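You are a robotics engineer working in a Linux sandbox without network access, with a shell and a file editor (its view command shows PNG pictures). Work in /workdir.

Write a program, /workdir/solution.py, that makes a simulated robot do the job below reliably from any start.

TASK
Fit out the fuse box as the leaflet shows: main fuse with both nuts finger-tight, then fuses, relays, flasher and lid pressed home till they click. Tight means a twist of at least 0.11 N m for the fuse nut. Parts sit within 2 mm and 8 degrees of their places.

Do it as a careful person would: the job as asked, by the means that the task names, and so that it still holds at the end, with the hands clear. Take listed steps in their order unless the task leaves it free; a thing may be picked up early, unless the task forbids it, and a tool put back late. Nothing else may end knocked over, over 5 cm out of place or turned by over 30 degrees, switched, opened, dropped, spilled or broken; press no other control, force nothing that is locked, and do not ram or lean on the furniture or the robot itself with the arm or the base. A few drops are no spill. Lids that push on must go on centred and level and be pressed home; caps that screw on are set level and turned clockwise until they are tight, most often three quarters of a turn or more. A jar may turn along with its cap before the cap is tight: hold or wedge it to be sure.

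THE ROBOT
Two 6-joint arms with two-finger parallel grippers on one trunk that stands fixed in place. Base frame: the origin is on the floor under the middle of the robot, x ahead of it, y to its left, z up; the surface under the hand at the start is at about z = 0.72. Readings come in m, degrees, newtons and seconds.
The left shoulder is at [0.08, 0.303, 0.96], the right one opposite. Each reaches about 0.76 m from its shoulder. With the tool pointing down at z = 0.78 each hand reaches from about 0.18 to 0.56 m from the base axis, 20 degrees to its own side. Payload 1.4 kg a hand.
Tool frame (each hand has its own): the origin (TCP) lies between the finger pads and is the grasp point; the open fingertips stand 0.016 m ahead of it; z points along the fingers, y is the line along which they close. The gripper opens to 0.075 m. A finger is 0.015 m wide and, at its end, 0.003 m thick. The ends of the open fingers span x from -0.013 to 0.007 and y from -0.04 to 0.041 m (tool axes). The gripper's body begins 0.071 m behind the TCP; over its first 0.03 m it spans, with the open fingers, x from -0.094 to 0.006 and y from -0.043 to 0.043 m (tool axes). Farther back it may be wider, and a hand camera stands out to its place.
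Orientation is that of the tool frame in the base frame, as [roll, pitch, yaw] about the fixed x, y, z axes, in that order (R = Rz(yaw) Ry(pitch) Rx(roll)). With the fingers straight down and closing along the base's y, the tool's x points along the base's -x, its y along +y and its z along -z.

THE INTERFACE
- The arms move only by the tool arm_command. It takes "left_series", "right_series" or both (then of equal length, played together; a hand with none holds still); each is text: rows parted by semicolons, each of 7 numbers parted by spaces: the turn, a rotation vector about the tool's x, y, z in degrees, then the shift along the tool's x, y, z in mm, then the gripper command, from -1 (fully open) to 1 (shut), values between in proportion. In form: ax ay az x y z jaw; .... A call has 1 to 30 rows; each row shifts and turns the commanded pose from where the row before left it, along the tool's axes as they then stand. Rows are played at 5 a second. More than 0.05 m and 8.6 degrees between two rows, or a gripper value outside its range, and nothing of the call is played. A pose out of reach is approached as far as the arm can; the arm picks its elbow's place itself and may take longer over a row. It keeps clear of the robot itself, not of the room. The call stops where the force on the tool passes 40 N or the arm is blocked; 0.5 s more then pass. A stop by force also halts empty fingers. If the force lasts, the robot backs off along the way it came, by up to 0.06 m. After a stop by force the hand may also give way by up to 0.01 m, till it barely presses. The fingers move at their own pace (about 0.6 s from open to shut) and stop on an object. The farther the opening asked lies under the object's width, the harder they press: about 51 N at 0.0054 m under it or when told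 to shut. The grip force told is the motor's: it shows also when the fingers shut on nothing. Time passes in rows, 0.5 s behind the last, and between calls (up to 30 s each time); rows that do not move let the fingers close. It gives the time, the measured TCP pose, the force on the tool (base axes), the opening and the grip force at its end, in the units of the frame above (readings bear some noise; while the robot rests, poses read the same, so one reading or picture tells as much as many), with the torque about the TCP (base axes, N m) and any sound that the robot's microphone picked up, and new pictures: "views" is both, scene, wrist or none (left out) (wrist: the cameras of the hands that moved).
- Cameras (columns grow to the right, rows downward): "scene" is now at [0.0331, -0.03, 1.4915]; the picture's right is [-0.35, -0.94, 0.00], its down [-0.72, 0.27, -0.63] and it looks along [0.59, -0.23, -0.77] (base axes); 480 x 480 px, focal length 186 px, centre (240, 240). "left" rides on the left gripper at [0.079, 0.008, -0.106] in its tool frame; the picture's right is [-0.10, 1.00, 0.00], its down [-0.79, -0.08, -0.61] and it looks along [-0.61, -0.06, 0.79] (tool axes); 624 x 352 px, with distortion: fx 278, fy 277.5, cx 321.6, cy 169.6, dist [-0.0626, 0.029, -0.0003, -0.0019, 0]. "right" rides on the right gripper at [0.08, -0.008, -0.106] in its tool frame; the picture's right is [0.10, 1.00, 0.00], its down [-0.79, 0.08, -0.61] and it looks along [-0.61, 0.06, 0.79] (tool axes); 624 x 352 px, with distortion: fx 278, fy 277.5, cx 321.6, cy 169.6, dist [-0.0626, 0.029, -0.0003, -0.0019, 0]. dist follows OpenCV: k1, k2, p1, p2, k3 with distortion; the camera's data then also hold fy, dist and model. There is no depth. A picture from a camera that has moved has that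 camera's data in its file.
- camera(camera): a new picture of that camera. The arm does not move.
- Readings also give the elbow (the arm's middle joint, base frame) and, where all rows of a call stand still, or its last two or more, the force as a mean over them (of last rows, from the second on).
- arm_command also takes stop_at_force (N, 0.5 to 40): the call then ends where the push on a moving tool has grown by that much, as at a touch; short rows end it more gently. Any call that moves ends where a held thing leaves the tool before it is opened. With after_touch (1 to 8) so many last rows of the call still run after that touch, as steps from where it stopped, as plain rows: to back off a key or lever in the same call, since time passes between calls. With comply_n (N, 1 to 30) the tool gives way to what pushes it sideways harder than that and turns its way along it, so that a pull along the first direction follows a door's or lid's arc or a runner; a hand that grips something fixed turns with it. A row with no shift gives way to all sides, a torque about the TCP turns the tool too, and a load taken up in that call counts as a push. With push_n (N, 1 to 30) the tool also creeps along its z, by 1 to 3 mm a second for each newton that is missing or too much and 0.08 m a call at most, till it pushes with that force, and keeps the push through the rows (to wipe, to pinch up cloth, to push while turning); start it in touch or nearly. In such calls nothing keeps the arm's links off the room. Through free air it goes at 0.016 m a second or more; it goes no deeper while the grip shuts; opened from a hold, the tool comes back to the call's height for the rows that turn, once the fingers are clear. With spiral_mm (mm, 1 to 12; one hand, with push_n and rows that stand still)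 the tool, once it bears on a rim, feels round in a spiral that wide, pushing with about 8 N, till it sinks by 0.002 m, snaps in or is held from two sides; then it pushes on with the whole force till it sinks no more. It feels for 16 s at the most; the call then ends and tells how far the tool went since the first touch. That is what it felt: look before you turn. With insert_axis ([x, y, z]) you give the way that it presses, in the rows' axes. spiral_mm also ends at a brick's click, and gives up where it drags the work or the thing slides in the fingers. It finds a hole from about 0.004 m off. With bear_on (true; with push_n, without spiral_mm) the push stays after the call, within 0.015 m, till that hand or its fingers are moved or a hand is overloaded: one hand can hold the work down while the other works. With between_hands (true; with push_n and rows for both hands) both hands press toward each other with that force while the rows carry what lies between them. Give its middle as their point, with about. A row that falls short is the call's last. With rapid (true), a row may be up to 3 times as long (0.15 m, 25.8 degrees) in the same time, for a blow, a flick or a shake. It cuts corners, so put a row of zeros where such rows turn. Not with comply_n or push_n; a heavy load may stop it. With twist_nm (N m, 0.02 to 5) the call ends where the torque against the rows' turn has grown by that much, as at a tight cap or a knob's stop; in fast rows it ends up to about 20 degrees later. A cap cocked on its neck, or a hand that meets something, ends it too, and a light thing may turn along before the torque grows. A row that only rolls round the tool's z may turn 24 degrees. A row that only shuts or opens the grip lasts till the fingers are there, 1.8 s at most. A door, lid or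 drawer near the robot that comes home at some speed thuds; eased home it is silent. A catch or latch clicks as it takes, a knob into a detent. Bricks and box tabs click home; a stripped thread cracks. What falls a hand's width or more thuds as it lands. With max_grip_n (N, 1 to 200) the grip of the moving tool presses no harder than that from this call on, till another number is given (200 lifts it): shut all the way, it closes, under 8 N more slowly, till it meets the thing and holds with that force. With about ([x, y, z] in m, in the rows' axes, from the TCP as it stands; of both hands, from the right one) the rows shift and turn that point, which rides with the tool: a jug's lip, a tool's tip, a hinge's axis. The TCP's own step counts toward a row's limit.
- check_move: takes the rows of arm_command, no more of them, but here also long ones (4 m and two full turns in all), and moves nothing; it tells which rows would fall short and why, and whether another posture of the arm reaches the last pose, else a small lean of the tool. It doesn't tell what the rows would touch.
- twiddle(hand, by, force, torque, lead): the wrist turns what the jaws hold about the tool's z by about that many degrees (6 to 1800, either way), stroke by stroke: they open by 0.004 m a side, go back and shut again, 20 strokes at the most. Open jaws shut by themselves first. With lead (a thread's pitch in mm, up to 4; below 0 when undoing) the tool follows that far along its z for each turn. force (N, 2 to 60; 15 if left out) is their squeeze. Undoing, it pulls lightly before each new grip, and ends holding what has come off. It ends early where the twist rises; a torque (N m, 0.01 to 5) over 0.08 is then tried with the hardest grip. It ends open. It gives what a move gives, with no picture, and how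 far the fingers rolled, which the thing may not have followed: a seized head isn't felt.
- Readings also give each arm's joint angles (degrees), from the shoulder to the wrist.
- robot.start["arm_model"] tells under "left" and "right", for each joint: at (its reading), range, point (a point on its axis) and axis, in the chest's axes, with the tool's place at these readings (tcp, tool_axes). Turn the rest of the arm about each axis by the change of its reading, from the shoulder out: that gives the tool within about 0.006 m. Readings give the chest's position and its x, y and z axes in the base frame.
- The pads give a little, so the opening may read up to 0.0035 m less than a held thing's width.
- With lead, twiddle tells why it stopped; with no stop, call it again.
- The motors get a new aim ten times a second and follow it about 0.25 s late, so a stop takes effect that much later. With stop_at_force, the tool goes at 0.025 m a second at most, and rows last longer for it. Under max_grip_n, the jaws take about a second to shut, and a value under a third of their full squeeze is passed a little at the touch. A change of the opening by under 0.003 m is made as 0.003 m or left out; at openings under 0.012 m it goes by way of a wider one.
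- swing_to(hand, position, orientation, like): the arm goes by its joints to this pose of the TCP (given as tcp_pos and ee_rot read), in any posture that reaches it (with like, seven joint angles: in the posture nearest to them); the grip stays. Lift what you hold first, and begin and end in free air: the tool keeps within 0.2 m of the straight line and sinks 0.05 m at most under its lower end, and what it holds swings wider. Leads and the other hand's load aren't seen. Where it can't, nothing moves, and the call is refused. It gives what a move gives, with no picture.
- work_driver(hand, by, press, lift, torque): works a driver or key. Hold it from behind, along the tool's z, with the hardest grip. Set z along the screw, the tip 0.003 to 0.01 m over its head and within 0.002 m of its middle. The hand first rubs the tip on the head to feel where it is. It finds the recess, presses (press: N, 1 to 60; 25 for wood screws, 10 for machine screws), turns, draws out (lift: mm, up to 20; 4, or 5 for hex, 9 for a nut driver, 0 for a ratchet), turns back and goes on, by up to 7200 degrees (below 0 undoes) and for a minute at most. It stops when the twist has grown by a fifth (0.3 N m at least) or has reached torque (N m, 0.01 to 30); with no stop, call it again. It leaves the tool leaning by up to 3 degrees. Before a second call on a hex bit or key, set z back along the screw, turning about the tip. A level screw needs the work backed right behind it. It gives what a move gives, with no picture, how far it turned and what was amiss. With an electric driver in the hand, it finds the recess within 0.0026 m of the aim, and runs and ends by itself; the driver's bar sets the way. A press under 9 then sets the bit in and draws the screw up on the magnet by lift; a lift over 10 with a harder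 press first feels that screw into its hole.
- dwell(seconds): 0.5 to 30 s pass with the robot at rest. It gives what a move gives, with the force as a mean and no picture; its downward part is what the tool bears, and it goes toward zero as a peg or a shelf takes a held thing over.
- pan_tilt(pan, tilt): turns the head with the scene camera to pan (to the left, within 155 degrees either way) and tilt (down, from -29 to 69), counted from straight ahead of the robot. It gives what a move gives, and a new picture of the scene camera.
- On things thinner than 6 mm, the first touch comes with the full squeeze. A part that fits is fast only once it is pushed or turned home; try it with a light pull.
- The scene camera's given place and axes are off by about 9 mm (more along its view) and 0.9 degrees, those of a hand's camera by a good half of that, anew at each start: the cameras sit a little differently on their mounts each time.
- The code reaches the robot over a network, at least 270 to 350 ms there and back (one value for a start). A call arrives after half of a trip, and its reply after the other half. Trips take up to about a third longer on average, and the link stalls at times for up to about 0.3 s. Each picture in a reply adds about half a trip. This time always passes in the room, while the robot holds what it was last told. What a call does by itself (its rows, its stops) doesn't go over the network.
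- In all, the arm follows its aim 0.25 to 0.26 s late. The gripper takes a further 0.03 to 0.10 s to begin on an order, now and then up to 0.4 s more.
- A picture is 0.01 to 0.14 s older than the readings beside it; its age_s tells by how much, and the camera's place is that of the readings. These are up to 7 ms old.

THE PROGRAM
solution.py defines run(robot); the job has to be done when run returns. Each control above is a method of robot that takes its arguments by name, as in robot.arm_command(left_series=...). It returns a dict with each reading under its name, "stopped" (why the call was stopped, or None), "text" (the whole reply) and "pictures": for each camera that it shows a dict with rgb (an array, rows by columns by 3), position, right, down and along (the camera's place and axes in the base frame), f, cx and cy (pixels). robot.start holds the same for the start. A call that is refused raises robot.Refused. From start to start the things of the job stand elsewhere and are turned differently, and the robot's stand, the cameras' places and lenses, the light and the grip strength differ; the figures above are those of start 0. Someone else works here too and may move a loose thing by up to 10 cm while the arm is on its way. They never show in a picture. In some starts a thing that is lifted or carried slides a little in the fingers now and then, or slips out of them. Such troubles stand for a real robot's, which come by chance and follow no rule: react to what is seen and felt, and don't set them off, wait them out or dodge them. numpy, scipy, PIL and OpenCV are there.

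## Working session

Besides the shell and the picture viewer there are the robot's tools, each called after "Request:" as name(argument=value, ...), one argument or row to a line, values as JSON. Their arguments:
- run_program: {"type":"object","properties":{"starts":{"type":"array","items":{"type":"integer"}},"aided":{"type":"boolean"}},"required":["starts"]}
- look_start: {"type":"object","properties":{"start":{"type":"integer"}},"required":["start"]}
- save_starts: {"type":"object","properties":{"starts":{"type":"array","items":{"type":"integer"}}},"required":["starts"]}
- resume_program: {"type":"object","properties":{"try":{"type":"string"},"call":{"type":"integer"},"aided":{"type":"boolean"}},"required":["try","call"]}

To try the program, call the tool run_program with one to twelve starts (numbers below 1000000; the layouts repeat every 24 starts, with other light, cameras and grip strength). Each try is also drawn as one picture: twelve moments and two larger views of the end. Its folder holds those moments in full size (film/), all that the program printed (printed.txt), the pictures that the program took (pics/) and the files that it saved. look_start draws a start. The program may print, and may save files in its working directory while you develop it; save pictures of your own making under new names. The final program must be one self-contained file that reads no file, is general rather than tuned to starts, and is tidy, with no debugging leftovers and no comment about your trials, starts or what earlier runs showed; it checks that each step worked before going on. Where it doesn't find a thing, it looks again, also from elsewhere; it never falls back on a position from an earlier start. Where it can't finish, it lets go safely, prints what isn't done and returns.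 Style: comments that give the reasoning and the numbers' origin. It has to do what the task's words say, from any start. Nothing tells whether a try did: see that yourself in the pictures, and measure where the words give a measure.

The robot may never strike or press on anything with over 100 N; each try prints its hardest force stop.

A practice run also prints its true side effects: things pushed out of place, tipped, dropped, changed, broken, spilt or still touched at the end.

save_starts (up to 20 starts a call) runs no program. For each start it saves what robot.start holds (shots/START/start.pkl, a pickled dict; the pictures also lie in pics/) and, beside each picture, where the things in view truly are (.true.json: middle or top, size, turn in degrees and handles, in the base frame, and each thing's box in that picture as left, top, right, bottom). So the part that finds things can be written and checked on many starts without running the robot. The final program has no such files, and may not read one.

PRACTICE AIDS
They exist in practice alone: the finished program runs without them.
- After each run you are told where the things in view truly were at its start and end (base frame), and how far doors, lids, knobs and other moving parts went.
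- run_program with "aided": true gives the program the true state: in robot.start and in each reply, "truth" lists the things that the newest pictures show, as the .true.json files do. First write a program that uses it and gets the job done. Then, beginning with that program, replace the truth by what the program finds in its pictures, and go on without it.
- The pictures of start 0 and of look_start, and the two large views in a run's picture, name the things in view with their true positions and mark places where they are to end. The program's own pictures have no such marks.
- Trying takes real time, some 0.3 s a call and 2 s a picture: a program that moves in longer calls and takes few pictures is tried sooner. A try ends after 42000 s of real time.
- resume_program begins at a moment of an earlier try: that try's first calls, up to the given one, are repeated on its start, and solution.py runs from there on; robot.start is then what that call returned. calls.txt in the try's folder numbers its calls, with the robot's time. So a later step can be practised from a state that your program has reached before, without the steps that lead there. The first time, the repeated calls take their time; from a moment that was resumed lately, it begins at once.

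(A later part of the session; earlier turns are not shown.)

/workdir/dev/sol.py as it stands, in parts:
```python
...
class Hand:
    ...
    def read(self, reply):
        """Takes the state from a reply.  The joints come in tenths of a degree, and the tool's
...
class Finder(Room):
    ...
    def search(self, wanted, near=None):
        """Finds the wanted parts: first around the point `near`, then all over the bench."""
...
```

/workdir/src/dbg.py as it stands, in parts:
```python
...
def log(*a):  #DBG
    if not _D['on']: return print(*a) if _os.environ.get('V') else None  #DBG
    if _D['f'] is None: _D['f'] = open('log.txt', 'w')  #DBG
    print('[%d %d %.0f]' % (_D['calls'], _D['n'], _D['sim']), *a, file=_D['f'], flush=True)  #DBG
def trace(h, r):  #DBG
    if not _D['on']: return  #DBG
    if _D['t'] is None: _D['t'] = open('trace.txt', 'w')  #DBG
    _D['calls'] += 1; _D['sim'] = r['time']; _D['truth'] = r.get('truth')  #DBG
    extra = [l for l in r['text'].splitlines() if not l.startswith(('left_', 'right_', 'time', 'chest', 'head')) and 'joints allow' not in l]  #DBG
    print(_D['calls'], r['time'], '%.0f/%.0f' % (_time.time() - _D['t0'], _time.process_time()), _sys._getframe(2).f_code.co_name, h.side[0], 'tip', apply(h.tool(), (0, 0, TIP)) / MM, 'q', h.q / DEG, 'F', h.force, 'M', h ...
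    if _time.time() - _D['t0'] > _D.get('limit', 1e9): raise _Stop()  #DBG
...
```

View /workdir/pics/a.png

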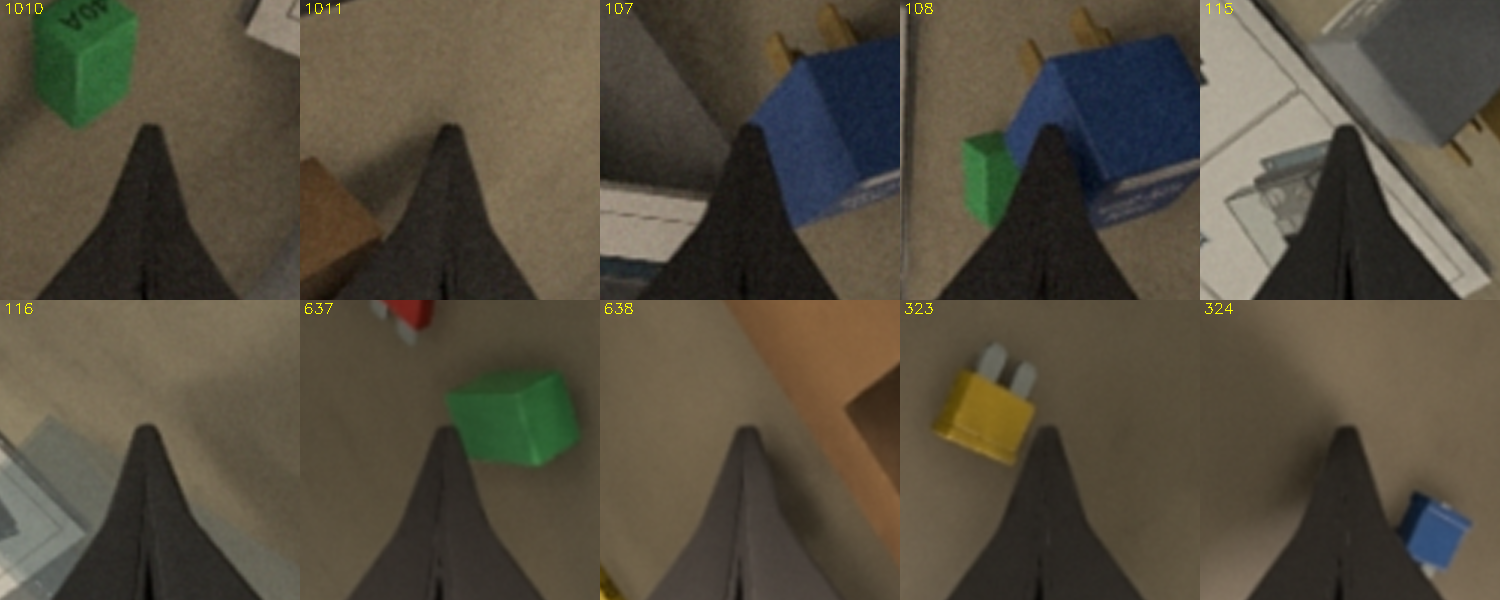

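```bash
cd /workdir; cat > tools/drags.py <<'E'
import sys,re,glob,numpy as np
for run in sorted(glob.glob('/workdir/runs/%s*'%sys.argv[1])):
    L=open(run+'/log.txt').read().splitlines(); seen={}
    num=lambda s:[np.array(x.split(),float) for x in re.findall(r'\[([^\]]*)\]',s)]
    for i,l in enumerate(L):
        if ' DRAG ' in l:
            name=re.search(r'DRAG (.*) (left|right) \[',l).group(1); n=num(l)
            seen[name]=seen.get(name,0)+1
            if seen[name]>3: continue
            j=next((j for j in range(i,len(L)) if 'FOUND '+name in L[j] or 'TROUBLE' in L[j]),None)
            if j is None or 'TROUBLE' in L[j]: continue
            c=[x for x in L[i:j] if ' cand ' in x and x.endswith('True')]
            print(run[-7:],int(n[0][0]),name[:22],'move',n[1][:2].round(),'zrow',n[3],'->',num(c[-1])[1].round() if c else None,num(L[j])[-1].round(1)+0)
E
python3 tools/drags.py 044 | sed -E 's/ +/ /g; s/\. / /g'
```

```text
start24 250 40 A cartridge move [-56 32.] zrow [-0 0.74 -0.67] -> [ 195 -384 -22.] [1 0 0.]
start24 277 40 A cartridge move [-56 32.] zrow [-0 0.74 -0.67] -> [ 195 -382 -22.] [1 0 0.]
start25 249 30 A fuse of slot 5 move [-15 0.] zrow [-0 0.59 -0.81] -> [ 182 -328 -26.] [0 1 0.]
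start25 277 15 A fuse of slot 6 move [-77 -21.] zrow [-0 0.79 -0.62] -> [ 250 -356 -26.] [0 1 0.]
start25 305 15 A fuse of slot 6 move [-77 -21.] zrow [-0 0.79 -0.62] -> [ 254 -355 -26.] [0 1 0.]
start25 330 15 A fuse of slot 6 move [-82 -22.] zrow [-0 0.79 -0.62] -> [ 224 -356 -26.] [0 1 0.]
start34 405 15 A fuse of slot 6 move [ 58 -16.] zrow [-0 0.14 -0.99] -> [ 57 -127 -27.] [ 0 1 -0.1]
start36 248 40 A cartridge move [-77 -21.] zrow [-0 0.79 -0.62] -> [ 188 -151 -22.] [1 0 0.]
start36 292 40 A cartridge move [-65 0.] zrow [-0 0.79 -0.62] -> [ 188 -150 -22.] [1 0 0.]
start36 327 40 A cartridge move [-65 0.] zrow [-0 0.79 -0.62] -> [ 188 -149 -22.] [1 0 0.]
start36 359 fan relay move [-82 48.] zrow [-0 -0.83 -0.56] -> [ 137 -206 -14.] [ 0 -1 0.]
start36 387 pump relay move [-71 71.] zrow [-0.43 -0.75 -0.5 ] -> [111 116 -14.] [ 0 -1 0.]
start36 427 pump relay move [-71 71.] zrow [-0.43 -0.75 -0.5 ] -> [110 116 -14.] [ 0 -1 0.]
start36 454 pump relay move [-71 71.] zrow [-0.43 -0.75 -0.5 ] -> [111 117 -14.] [ 0 -1 0.]
start38 256 30 A cartridge move [-10 0.] zrow [-0 -0.47 -0.88] -> [158 -56 -22.] [1 0 0.]
start42 392 right nut move [-5 19.] zrow [-0.1 -0.18 -0.98] -> [307 314 -23.] [0 0 1.]
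start42 421 right nut move [ 0 25.] zrow [-0.22 -0.56 -0.8 ] -> [284 315 -22.] [0 1 0.]
start42 447 right nut move [-5 19.] zrow [-0.17 -0.3 -0.94] -> [-107 -123 -23.] [ 940 294 2543.]
start42 940 40 A cartridge move [-56 32.] zrow [-0 -0.74 -0.67] -> [ 160 -300 -22.] [1 0 0.]
start42 972 40 A cartridge move [-56 32.] zrow [-0 -0.74 -0.67] -> [ 161 -300 -22.] [1 0 0.]
start42 1000 40 A cartridge move [-61 35.] zrow [-0 -0.74 -0.67] -> [ 35 -292 -7.] [1 0 0.]
start42 1042 20 A fuse of slot 3 move [-74 42.] zrow [-0 0.74 -0.67] -> [ 55 -242 -6.] [0 1 0.]
start42 1079 20 A fuse of slot 3 move [-74 42.] zrow [-0.28 -0.74 -0.61] -> [ 229 -253 -26.] [0 1 0.]
start42 1109 20 A fuse of slot 3 move [-74 42.] zrow [-0 0.74 -0.67] -> [ 40 -247 -6.] [0 1 0.]
start42 1154 10 A fuse of slot 4 move [-50 -87.] zrow [-0 0.74 -0.67] -> [ 166 -341 -26.] [0 1 0.]
start43 250 left nut move [-42 74.] zrow [-0 0.64 -0.77] -> [ 91 153 -22.] [0 1 0.]
start43 281 left nut move [-11 11.] zrow [-0 -0.59 -0.81] -> [ 84 158 -22.] [0 1 0.]
start43 325 left nut move [-3 10.] zrow [-0 -0.59 -0.81] -> [ 79 160 -22.] [0 1 0.]
start43 2426 20 A fuse of slot 3 move [ -0 -20.] zrow [ 0 -0 -1.] -> [ -34 -124 -20.] [-0.1 1 0.2]
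```

```bash
cd /workdir; cat > tools/l <<'E'
#!/bin/bash
# tools/l RUN from to [exclude pattern] [width]: log lines by call number
awk -v a=$2 -v b=$3 '{n=substr($1,2)+0} /^\[/ && n>=a && n<=b' /workdir/runs/$1/log.txt | grep -vE "${4:- box |settled|checkpoint}" | sed -E 's/ +/ /g; s/\[ /[/g; s/\.( |\])/\1/g; s/ fuse of slot /#/' | cut -c1-${5:-130}
E
chmod +x tools/l; tools/l 044_start34 1150 1375 ' box |settled|checkpoint|pressed|faces' | tail -58
```

```text
[1155 397 3061] turn 135 0.0121 0.26 [-0.7 -0.3 0.7] 0.01 
[1156 397 3063] turn 145 0.0121 0.59 [0.9 1.1 0.4] 0.02 
[1157 397 3065] turn 155 0.0121 0.38 [-0.5 1.3 -0.5] 0.03 
[1158 397 3067] turn 165 0.0121 0.46 [-1 -1.1 1.1] 0.03 
[1160 397 3076] stroke 2160 55 [16.36 61.67 61.42 61.62 49.01 -94.77] [20.56 41.03 105.33 0.7 68.14 -27.94]
[1178 409 3113] turn 5 0.0130 1.27 [2.4 -0.1 1.1] 0.2 
[1179 409 3115] turn 15 0.0136 1.42 [-2.4 -0.4 0.8] 0.11 
[1180 409 3117] turn 25 0.0139 0.94 [-0.9 -0.9 0.7] 0.1 
[1182 409 3122] stroke 2160 55 [16.36 61.67 61.42 61.62 49.01 -94.77] [20.56 41.03 105.33 0.7 68.14 -27.94]
[1197 412 3153] turn 5 0.0127 1.48 [-0.5 0.4 0 ] 0.12 
[1198 412 3156] turn 15 0.0133 1.51 [1.4 -0.8 2.9] 0.13 
[1202 412 3167] RESULT right nut
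[1202 412 3167] PICK 30 A cartridge right [1 -0 -0] [0 1 0] -15 0 0.0100 0.0300
[1206 413 3177] locate 30 A cartridge 0.97 shown 1.00 True [0.11 0.13 0 ] [0.01 0 -0.39]
[1206 413 3177] print pink 0.060 0.060
[1211 414 3187] locate 30 A cartridge 0.97 shown 1.00 True [-0.07 -0.01 -0 ] [-0 -0.01 -0.2 ]
[1216 414 3197] shut right 0.013 0.0140
[1217 414 3199] MEET [0.31 -0.02 0.8 ] [-0.53 0.62 -0.58] [0.15 -0.91 -0.38] [0 1 0] 10
[1222 416 3212] held right 7.55 [0.04 0.35 -0.06]
[1228 417 3228] held left 4.87 [-0.17 -0.32 -0.13]
[1228 417 3228] print pink 0.060 0.060
[1235 417 3240] shut left 0.0127 0.0140
[1245 419 3267] held left 7.97 [0.58 -0.34 -0.12]
[1254 425 3284] at [0.71 -2.9 13.02] [0.21 0.18 -0.22] [2.42 -1.66 -0.2 ] 
[1254 425 3284] gauge -0.5 [1.15 -0.4 22.16]
[1265 433 3305] at [-2.25 0.86 12.11] [0.17 0.66 -0.18] [-0.28 0.08 1.44] 
[1268 434 3311] at [-2.17 0.83 12.04] [0.15 0.65 -0.19] [0.24 -0.81 4.36] 
[1271 435 3317] at [-1.28 0.43 13.27] [0.1 0.52 -0.21] [-3.81 2.63 0 ] 
[1271 435 3317] gauge -0.8 [0.56 -0.5 23.05]
[1284 445 3342] at [1.09 -0.09 12.1 ] [0.03 0.34 -0.14] [-1.64 0.61 -0.18] 
[1287 446 3347] at [0.4 0.15 -0.49] [0.18 0.75 -0.11] [-1.42 0.77 3.33] 
[1290 447 3353] at [0.39 0.18 -0.48] [0.19 0.73 -0.1 ] [1.49 -1.53 4.79] 
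[1293 448 3359] at [0.41 0.15 -0.55] [0.17 0.77 -0.11] [-1.83 0.81 2.94] 
[1296 449 3365] at [0.33 0.11 -0.62] [0.07 0.6 -0.11] [-2.22 1 1.23] 
[1299 450 3371] at [0.2 0.17 -0.65] [0.08 0.59 -0.1 ] [-3.3 1.94 0.38] 
[1299 450 3371] TROUBLE the 30 A cartridge did not click 
[1303 450 3378] LAY 30 A cartridge [0.3 0.06 0.73] [-0 -0 1]
[1320 453 3419] cand pink cartridge 0.31 [-206.18 59.58 -17.29] True
[1320 453 3419] print pink 0.004 0.060
[1326 455 3429] cand pink cartridge 0.20 [-206.03 59.7 -17.33] True
[1326 455 3429] cand pink cartridge 0.20 [-206.03 59.7 -17.33] True
[1326 455 3429] print pink 0.001 0.060
[1332 457 3440] cand pink cartridge 0.40 [-205.93 59.76 -17.33] True
[1332 457 3440] print pink 0.001 0.060
[1332 457 3440] FOUND 30 A cartridge 0.40 [0.3 0.06 0.73] [-0 0 -1]
[1332 457 3440] PICK 30 A cartridge left [-0 -0 -1] [0 1 0] 0 0 0.0200 0.0300
[1336 458 3451] locate 30 A cartridge 0.96 shown 1.00 True [1.09 -0.38 0.05] [-0.03 -0.28 -2.26]
[1336 458 3451] print pink 0.060 0.001
[1338 459 3455] locate 30 A cartridge 0.97 shown 1.00 True [-0.39 -0.65 -0.06] [0.03 -0.23 0.05]
[1343 459 3465] shut left 0.0133 0.0140
[1344 459 3468] LAY 30 A cartridge [0.3 0.06 0.73] [-0 -0 -1]
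[1351 459 3489] PICK 30 A cartridge left [-0 -0 -1] [0 1 0] 0 0 0.0200 0.0300
[1355 460 3496] locate 30 A cartridge 0.84 shown 1.00 True [1.81 -0.54 -0.11] [0.09 0.14 -1.61]
[1355 460 3496] print pink 0.060 -0.006
[1357 461 3500] locate 30 A cartridge 0.85 shown 1.00 True [-0.32 0.28 0.02] [0.08 0.3 -0.95]
[1364 461 3514] shut left 0.0133 0.0140
[1365 461 3517] LAY 30 A cartridge [0.3 0.06 0.73] [-0 -0 -1]
[1372 461 3531] PICK 30 A cartridge left [-0 -0 -1] [0 1 0] 0 0 0.0200 0.0300
```

```bash
cd /workdir; tools/l 044_start38 1150 1440 ' box |settled|checkpoint|pressed|faces|turn|cand|locate' | tail -52; sed -n '/^PRINTED/,$p' src/s4v_vision.py; grep -n "pink" runs/044_start34/log.txt | head -6 | cut -c1-100
```

```text
[1202 354 3178] print neutral [0.41 -0.07 -0.1 0.02]
[1202 354 3178] FOUND horn relay 0.71 [0.32 -0 0.73] [0 -1 -0]
[1202 354 3178] PICK horn relay left [0 -1 0] [1 0 0] 0 0 0.0210 0.0440
[1207 355 3194] print neutral [0.28 -0.05 -0.08 -0.01]
[1219 356 3215] shut left 0.0271 0.0280
[1220 356 3218] MEET [0.32 0.12 0.82] [-0.44 -0.59 -0.68] [-0.01 0.76 -0.65] [0 1 0] 30
[1225 358 3230] held left 4.79 [0.22 -0 0.05]
[1233 359 3250] held right 4.31 [0.99 -1.34 0.5 ]
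[1233 359 3250] print neutral [0.56 -0.04 0.08 -0.01]
[1240 359 3262] shut right 0.0271 0.0280
[1250 361 3289] held right 3.12 [0.22 0 0.05]
[1253 362 3294] box
[1254 363 3296] box
[1256 364 3300] box
[1256 364 3300] at [-0.26 -4.94 10.6 ] [-0.56 0.28 -0.27] [-1 -0.59 0.19] 
[1256 364 3300] gauge 0.4 [4.34 -0 17.96]
[1259 365 3305] box
[1260 366 3307] box
[1261 367 3309] box
[1262 368 3310] box
[1264 369 3315] box
[1264 369 3315] at [0.48 -0.6 8.75] [-0.38 0.21 -0.28] [-0.09 0.13 0.41] 
[1267 370 3321] box
[1267 370 3321] at [0.85 -0.97 5.78] [-0.33 -0.01 -0.29] [-1.51 0.21 3.8 ] 
[1270 371 3327] box
[1270 371 3327] at [1.14 -1.47 4.05] [-0.26 -0.08 -0.35] [-2.31 -0.19 5.48] 
[1273 372 3333] box
[1273 372 3333] at [-0.19 0.51 -0.82] [-0.26 -0.08 -0.17] [-2.16 -0.9 6.07] heard: snap
[1275 373 3338] RESULT horn relay
[1275 373 3338] PICK fan relay right [0 -1 0] [1 0 0] 0 0 0.0210 0.0440
[1279 374 3350] print blue [0.24 0.02 -0.01 -0.01]
[1285 375 3362] shut right 0.0274 0.0280
[1286 375 3364] LAY fan relay [0.32 0 0.73] [0 -1 0]
[1289 375 3373] TROUBLE the right arm was stopped: stopped in row 19 (right hand): the held thing left the tool; the commanded pos
[1302 378 3397] print blue [0.03 0.05 0.03 0.03]
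[1308 380 3407] FOUND fan relay 0.64 [0.3 -0.08 0.73] [0 -0 -1]
[1308 380 3407] PICK fan relay left [-0 -0 -1] [0 1 0] 0 0 0.0210 0.0440
[1339 382 3470] shut left 0.0274 0.0280
[1340 382 3473] LAY fan relay [0.32 0 0.73] [-0 -0 -1]
[1350 382 3496] PICK fan relay left [-0 -0 -1] [0 1 0] 0 0 0.0210 0.0440
[1363 384 3520] shut left 0.0271 0.0280
[1364 384 3523] LAY fan relay [0.32 0 0.73] [-0 -0 -1]
[1373 384 3541] PICK fan relay left [-0 -0 -1] [0 1 0] 0 0 0.0210 0.0440
[1384 386 3562] shut left 0.0271 0.0280
[1385 386 3565] LAY fan relay [0.32 0 0.73] [-0 -0 -1]
[1393 386 3581] PICK fan relay left [-0 -0 -1] [0 1 0] 0 0 0.0210 0.0440
[1404 388 3602] shut left 0.0274 0.0280
[1405 388 3605] TROUBLE the fan relay slipped from the fingers 
[1426 393 3656] FOUND fan relay 0.57 [0.32 0 0.73] [0 0 -1]
[1426 393 3656] PICK fan relay left [-0 -0 -1] [0 -1 0] 0 0 0.0210 0.0440
[1438 395 3681] shut left 0.0271 0.0280
[1439 395 3684] LAY fan relay [0.32 0 0.73] [-0 -0 -1]
PRINTED = ("relay", "flasher", "cartridge")        # parts whose pose is read from their print
LETTERING = 0.06                # a cartridge's lettering darkens the middle of its head by more than this


def classify(view, bench, flanges):
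    """For each colour, a map from 1 (surely not) to 255 (surely so); 128 where nothing is seen.
    The masks tell where the bench and the box's flanges should be.  The light changes from place to place."""
    logs = np.log(cv2.GaussianBlur(view.rgb, (0, 0), 0.6).astype(np.float32) + 8)
    known = bench if bench.sum() > 500 else view.free > 0
    logs -= np.median(logs[known][::7], 0)
    blue = logs[..., 2] - logs[..., 0]        # the clear lid tints what lies behind it
    blue -= np.percentile(blue[known][::7], 30)
    plain = (bench & (np.ptp(logs, axis=2) < 0.2))[::8, ::8, None].astype(np.float32)
    light = cv2.GaussianBlur(logs[::8, ::8] * plain, (0, 0), 6) / (cv2.GaussianBlur(plain, (0, 0), 6)[..., None] + 0.05)
    logs -= cv2.resize(light, logs.shape[1::-1])
    planes = logs[..., 0] - logs[..., 1], logs[..., 1] - logs[..., 2], logs.mean(2)
    distances = np.sqrt([np.min([(planes[0] - a) ** 2 + (planes[1] - b) ** 2 + (BRIGHTNESS_WEIGHT * (planes[2] - c)) ** 2
                                 for a, b, c in samples], 0) for samples in PALETTE.values()])
    distances[-1] += ~flanges
    best, second = np.partition(distances, 1, axis=0)[:2]
    maps = {"dark": -5 * (planes[2] + 0.3), "shade": planes[2] / 2, "haze": 20 * (blue - 0.07)}
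    for name, own in zip(list(PALETTE)[:-2], distances):
        rival = np.where(own == best, second, best)
        maps[name] = 2.5 * (rival - own) / (rival + own)
    maps["black"] = np.minimum(maps["dark"], maps["neutral"])
    view.colours = {name: (128.5 + np.clip(values, -1, 1) * view.free * 127).astype(np.uint8) for name, values in maps.items()}


def evidence(views, points, colour):
    """For a grid of points, how surely they have a colour (-1 to 1); near and steep views count most."""
    total, weights = 0.0, 1.0
    for view in views:
        rays = (points - view.centre).astype(np.float32)
        uv = view.pixels(rays @ view.T[:3, :3].astype(np.float32))
        weight = view.sample(uv, view.free) * (rays @ view.T[:3, 2] > 0) * rays[..., 2] ** 2 / (rays ** 2).sum(-1) ** 2.5
        total, weights = total + weight * view.colour(uv, colour), weights + weight
    return (total / weights).astype(np.float32)


def coverage(shape, T, views):
    """For each of the shape's colours and the poses T: its area in the pictures, and how much of that
    has the colour and has not."""
    sums = np.zeros((3, len(shape.skin), len(T)))
    ends = np.array([shape.solids[0].corners.min(0), shape.solids[0].corners.max(0)], np.float32)
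    for view in views:
        M = (inv(view.T) @ T).astype(np.float32)
        towards = -np.einsum("nij,ni->nj", M[:, :3, :3], M[:, :3, 3])
        towards /= np.linalg.norm(towards, axis=1, keepdims=True)
        for k, (colour, (points, normals)) in enumerate(shape.skin.items()):
            area = (towards @ normals.T).clip(0)
            some = area.any(0)
            points, normals, area = points[some], normals[some], area[:, some]
            if k > 0:        # pins may lie behind the body
                reach = (ends[:, None, None] - points) / (towards[:, None] + 1e-9)
                area *= reach.min(0).max(-1).clip(0) > reach.max(0).min(-1)
            if len(points):
                match = area * view.colour(view.pixels(points @ M[:, :3, :3].transpose(0, 2, 1) + M[:, None, :3, 3]), colour)
                if k == 0 and shape.shiny:        # metal is grey where it mirrors the ceiling, but not where it mirrors the bench
                    up, n = T[:, 2, :3].astype(np.float32), normals / np.linalg.norm(normals, axis=1, keepdims=True)
                    rising = 2 * (towards @ n.T) * (up @ n.T) > (towards * up).sum(1, keepdims=True)
                    area, match = area * rising, np.where(rising, match, -0.5 * match.clip(0))
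                sums[:, k] += area.sum(1), match.clip(0).sum(1), -match.clip(None, 0).sum(1)
    return sums


def agreement(shape, T, views):
    _, right, wrong = coverage(shape, T, views)
    return (right - wrong).sum(0)


def overlap(shape, T, views):
    """How well a pose accounts for a patch of colour, from 0 to 1: the colour fills it and ends at it,
    and the pins are where they should be.  What is unseen counts half against it."""
    size = 1 + min(0.5, 10 * MM / np.ptp(np.vstack([points for points, _ in shape.skin.values()]), axis=0).max())
    area, right, wrong = coverage(shape, np.array([T, T @ np.diag([size, size, size, 1])]), views) + 1e-9
    filled = (2 * right / (area + right + wrong))[:, 0]
    own, wider = right.sum(0)
    beyond = np.clip((wider * size ** 2 - own) / (own * (size ** 2 - 1)), 0, 1)
    pins = 0.6 if shape.solids[0].colour == "neutral" else 0.2        # much else is grey
    return filled[0] * (1 - pins * max(0, 1 - filled[-1] / 0.4)) * (1 - beyond)


def evolve(score, T, spread, rounds=5, count=100, mend=lambda T: T):
    """Random search for the pose that scores best, from the poses T, along the base's axes."""
    random, T = np.random.default_rng(0), mend(T)
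    values = score(T)
    for k in range(rounds):
        best = np.argsort(-values)[:6]
        d = random.normal(size=(count, 6)) * spread * 0.62 ** k
        parents = T[best[np.arange(count) % len(best)]]
        children = mend(poses(parents[:, :3, 3] + d[:, :3], Rotation.from_rotvec(d[:, 3:]).as_matrix() @ parents[:, :3, :3]))
        T, values = np.concatenate([T[best], children]), np.r_[values[best], score(children)]
    return T[values.argmax()]


def visible_edges(shape, T, view, covers):
    """The shape's edge points that the view shows, their directions, and weights: an outline is
    seen more surely than a crease."""
    points, directions, one, two = shape.edges
    eye = apply(inv(T), view.centre)
    front = [((eye - points) * n).sum(1) > 0 for n in (one, two)]
    weights = np.where(front[0] != front[1], 1.0, 0.4 * (front[0] & ((one * two).sum(1) < 0.7)))
    keep = np.flatnonzero(weights)
    for solid, S in [(solid, T) for solid in shape.solids] + list(covers):
        keep = keep[~solid.hides(apply(inv(S) @ T, points[keep]), apply(inv(S), view.centre))]
    if len(keep):
        keep = keep[view.sample(view.project(apply(T, points[keep]))[None], view.free)[0] > 0]
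    return points[keep], directions[keep], weights[keep]


def edge_profiles(view, T, points, directions, offsets):
    """The pictures' contrast across the edges, at the given offsets in pixels."""
    uv = view.project(apply(T, points))
    along = view.project(apply(T, points + 0.1 * MM * directions)) - uv
    along /= np.linalg.norm(along, axis=1, keepdims=True) + 1e-12
    across = along[:, ::-1] * (1, -1)
    line = uv[:, None] + across[:, None] * offsets[:, None]
    step = sum(np.sqrt(view.sample(line + (k * along + 0.6 * side * across)[:, None]) + 4) * side for k in (-1, 0, 1) for side in (-1, 1))
    return uv, across, np.linalg.norm(step, axis=2) / 3


def fit_edges(shape, T, views, spread, axes=np.eye(3), covers=(), reach=3.0):
    """Draws a pose onto the edges in the pictures.  `spread` tells how far it may be off, along and
    about `axes`.  Returns the pose and the mean contrast along the edges."""
    F = pose(T[:3, 3], axes)
    offsets = np.arange(-2.5 * reach, 2.5 * reach + 0.1, 0.5)

    def place(x):
        return F @ pose(x[:3] * spread[:3], rot(x[3:] * spread[3:])) @ inv(F) @ T

    x, contrast = np.zeros(6), 0.0
    for widths in (reach * np.array([1, 1, 0.7, 0.7]), np.array([1.4, 1.4, 1.0, 1.0, 1.0])):
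        here, rows = place(x), []
        for view in views:
            points, directions, weights = visible_edges(shape, here, view, covers)
            if len(points):
                uv, across, profiles = edge_profiles(view, here, points, directions, offsets)
                J = [((view.project(apply(place(x + 0.01 * e), points)) - uv) * across).sum(1) * 100 for e in np.eye(6)]
                rows.append(np.c_[np.transpose(J), weights, profiles])
        if not rows:
            return T, 0.0
        J, weights, profiles = np.hsplit(np.vstack(rows), [6, 7])
        start, weights = x.copy(), weights[:, 0]
        for width in np.repeat(widths, 2):
            gap = offsets - (J @ (x - start))[:, None]
            pull = profiles ** 3 * np.exp(-0.5 * (gap / width) ** 2)
            strength = np.cbrt(pull.max(1))
            w = weights * np.minimum(strength / (np.median(strength) + 1e-9), 1) ** 2 / width ** 2
            error = (pull * gap).sum(1) / (pull.sum(1) + 1e-12)
            x += np.linalg.solve(J.T * w @ J + np.eye(6), J.T @ (w * error) - x)
        contrast = np.average(np.minimum(strength, 1.5), weights=weights)
    return place(x), contrast


def match_edges(shape, T, views, covers, shifts):
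    """For each of the shifts of the pose T, the mean contrast along the shape's edges.  The views share
    one camera pose, and only what is an edge in all of them counts."""
    points, directions, weights = visible_edges(shape, T, views[0], covers)
    if not len(points):
        return np.zeros(len(shifts))
    offsets = np.arange(-16, 16.1, 0.25)
    uv, across, profiles = zip(*[edge_profiles(view, T, points, directions, offsets) for view in views])
    moved = ((views[0].project(apply(T, points) + shifts[:, None]) - uv[0]) * across[0]).sum(-1)
    contrast = np.log(1 + np.min(profiles, 0) / 0.3)        # so that print counts little more than a faint crease
    shares = weights[:, None] * across[0] ** 4        # the upright edges together count as much as the level ones
    return contrast[np.arange(len(points)), np.searchsorted(offsets[:-1] + 0.125, moved)] @ (shares / (shares.sum(0) + 1)).sum(1)


def crispness(shape, T, views):
    return np.mean([match_edges(shape, T, [view], (), np.zeros((1, 3))) for view in views])


def slide(T, start, view, spread, axes=np.eye(3)):
    """One picture hardly tells distance: moves T along its line of sight to where it best agrees with
    the pose `start`, which may be off by `spread` along `axes`."""
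    ray = T[:3, 3] - view.centre
    along, off = ray @ axes / spread, (T - start)[:3, 3] @ axes / spread
    return pose(-ray * (off @ along) / (along @ along)) @ T


def head_print(kind, T, views, covers):
    """The logarithm of the brightness on and around a part's head, in cells of 0.5 mm; None if no view
    shows that face well."""
    steps = np.arange(-40, 41) * 0.5 * MM
    face = apply(T, grid(steps, steps, kind.half[2]))
    spots = apply(T, grid(*np.outer(kind.half[:2], (-0.6, 0, 0.6)), kind.half[2])).reshape(-1, 3)
    best, sharpest = None, 2.0        # some 2 mm a pixel
    for view in views:
        ray = view.centre - face[40, 40]
        slant = unit(ray) @ T[:3, 2]
        if (slant > max(0.3, sharpest * np.linalg.norm(ray)) and ray @ view.T[:3, 2] < 0
                and view.sample(view.project(spots)[None], view.free).min() > 0.9
                and not any(body.hides(apply(inv(S), spots), apply(inv(S), view.centre)).any() for body, S in covers)):
            best, sharpest = view, slant / np.linalg.norm(ray)
    return None if best is None else np.log(cv2.GaussianBlur(best.sample(best.project(face)).max(-1), (0, 0), 1.0) + 8)


def lettering(face):
    """How much darker a band across the middle of a face is than the bands 3.5 mm to either side."""
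    if face is None:
        return LETTERING
    bands = [cv2.blur(image, (15, 3))[:, 38:43] for image in (face, face.T.copy())]
    return max((np.minimum(band[29:38], band[43:52]) - band[36:45]).max() for band in bands)


def read_print(kind, T, views, covers=()):
    """Turns a pose to suit the print: a relay's white bar marks its front, the line on the flasher
    runs across its pins, and only its lettering tells a cartridge's head from its foot."""
    head = head_print(kind, T, views, covers) if kind.name in PRINTED else None
    if kind.name == "cartridge":
        flipped = T @ turn(x=np.pi)
        log('print', kind.colour, '%.3f %.3f' % (lettering(head), lettering(head_print(kind, flipped, views, covers))))  #DBG
        return flipped if lettering(head_print(kind, flipped, views, covers)) > lettering(head) else T
    if head is None:
        return T
    x, y, _ = np.moveaxis(grid(*[np.arange(-35, 36) * 0.5] * 2), -1, 0)
    ink = cv2.morphologyEx(head, cv2.MORPH_TOPHAT if kind.name == "relay" else cv2.MORPH_BLACKHAT, np.ones((15, 15)))

    def match(mask):
        return cv2.matchTemplate(ink, (mask / np.abs(mask).sum()).astype(np.float32), cv2.TM_CCORR).max()

    if kind.name == "relay":
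        bar = (np.abs(y) < 8) * (1.0 * (np.abs(x + 11) < 1.7) - (np.abs(x + 5.5) < 1.7))
        log('print', kind.colour, np.array([match(np.rot90(bar, k)) for k in range(4)]))  #DBG
        return T @ turn(z=np.pi / 2 * np.argmax([match(np.rot90(bar, k)) for k in range(4)]))
    angles = np.arange(-90, 90, 1.5) * DEG
    lines = [np.exp(-(x * np.cos(a) + y * np.sin(a)) ** 2 / 1.5) * (x * x + y * y < 81) for a in angles]
    log('print flasher', angles[np.argmax([match(line) for line in lines])] / DEG, max([match(line) for line in lines]))  #DBG
    return T @ turn(z=angles[np.argmax([match(line) for line in lines])])
33:[176 58 368] cand pink cartridge 0.93 [-210.18 -362.32  -22.34] True
34:[176 58 368] print pink 0.060 0.060
69:[250 81 574] cand pink cartridge 0.85 [-209.88 -362.78  -22.33] True
70:[250 81 574] print pink 0.060 0.060
144:[332 108 814] cand pink cartridge 0.85 [-209.09 -363.23  -22.41] True
145:[332 108 814] print pink 0.060 0.060
```

```bash
cd /workdir; cat > tools/slips.py <<'E'
import sys,re,glob,os
for run in sorted(glob.glob('/workdir/runs/%s*'%sys.argv[1])):
    if not os.path.exists(run+'/log.txt'): continue
    L=open(run+'/log.txt').read().splitlines(); T={int(l.split()[0]):l for l in open(run+'/trace.txt')} if os.path.exists(run+'/trace.txt') else {}
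    last=None; n=0; out=[]
    for l in L:
        if not l.startswith('['): continue
        if '] shut ' in l: last=l; n+=1
        if '] stroke' in l: last=None
        if last and 'TROUBLE' in l and ('left the tool' in l or 'slipped' in l):
            a,b=[int(x[1:].split()[0]) for x in (last,l)]
            k=next((k for k in range(a,b+1) if 'left the tool' in T[k] or re.search(r'op 0.000\d? |op 0.0 ',T[k])),b)
            tip=lambda k:[round(float(x)) for x in re.search(r'tip \[([^\]]*)',T[k]).group(1).split()]
            out.append('   #%d call %d dt %.0f %s -> %s'%(n,k,float(T[k].split()[1])-float(T[a].split()[1]),tip(a),tip(k)))
    if out or n>25: print(run.split('/')[-1],n,'grips'); print(*out,sep='\n') if out else 0
E
python3 tools/slips.py 0[34]; tools/l 044_start43 330 420 ' box |settled|checkpoint|pressed|turn|cand' | head -20;  tools/l 044_start38 1150 1176 ' box |settled|checkpoint|pressed|turn|cand'
```

```text
036_start23 11 grips
   #1 call 246 dt 5 [478, -373, 745] -> [476, -206, 771]
044_start25 39 grips
044_start27 46 grips
044_start34 59 grips
044_start38 84 grips
   #14 call 1287 dt 8 [436, -217, 728] -> [331, -44, 785]
   #18 call 1405 dt 3 [326, 3, 724] -> [326, 3, 763]
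   #47 call 2347 dt 8 [611, -185, 726] -> [388, -42, 797]
044_start43 89 grips
[330 101 841] locate left nut 0.82 shown 1.00 True [0.43 3.23 0.19] [-0.03 -0.22 23.05]
[337 102 854] locate left nut 0.94 shown 0.88 False [-1.5 -1.38 -0.23] [-0 -0 8.75]
[343 102 868] dragged [-1.8 0 0.8]
[353 106 892] faces nut [0.9 2.98 0.79 3.32]
[353 106 892] faces nut [0.49 1.94 0.29 1.94]
[353 106 892] faces nut [0.49 1.91 0.39 1.37]
[353 106 892] faces nut [0.47 2.35 0.37 2.13]
[353 106 892] faces nut [0.39 2.82 0.27 3.08]
[353 106 892] faces nut [0.16 1.55 0.04 2.17]
[356 107 898] faces nut [0.88 2.67 0.75 3.21]
[356 107 898] faces nut [0.49 1.94 0.29 1.94]
[356 107 898] faces nut [0.49 1.91 0.39 1.37]
[356 107 898] faces nut [0.47 2.35 0.37 2.13]
[356 107 898] faces nut [0.39 2.82 0.27 3.08]
[356 107 898] faces nut [0.16 1.55 0.04 2.17]
[356 107 898] FOUND left nut 0.75 [0.64 0.07 0.73] [0 1 -0]
[356 107 898] PICK main fuse left [-0 -0 1] [1 0 0] 0 0 0.0120 0.0340
[361 108 920] locate main fuse 0.78 shown 1.00 True [0.69 -1.1 0.04] [-0.29 0.25 -0.01]
[364 109 926] locate main fuse 0.79 shown 1.00 True [0.27 0.11 -0.02] [-0.3 0.27 0.07]
[370 109 940] shut left 0.0172 0.0180
[1151 344 3055] box
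[1151 344 3055] at [-0.08 -0.33 6.41] [-0.28 0.32 0.1 ] [-2.75 -0.97 1.9 ] 
[1154 345 3060] box
[1154 345 3060] at [0.25 -0.33 4.66] [-0.26 0.24 0.04] [-0.59 0 4.55] 
[1157 346 3067] box
[1157 346 3067] at [0.05 -0.22 0.3 ] [-0.11 0.11 0.06] [1.72 0.48 5.85] heard: snap
[1159 347 3072] RESULT 40 A cartridge
[1159 347 3072] PICK horn relay right [0 -1 0] [1 0 0] 0 0 0.0210 0.0440
[1163 348 3084] locate horn relay 0.82 shown 1.00 True [1.36 -0.47 0.04] [-0.68 -0.14 0.13]
[1163 348 3084] print neutral [0.46 -0.06 -0.06 -0 ]
[1166 349 3090] locate horn relay 0.80 shown 1.00 False [-0.05 -0.71 0.05] [0 0 -2.58]
[1174 349 3106] shut right 0.0269 0.0280
[1175 349 3108] TROUBLE no handover was found for the horn relay 
```

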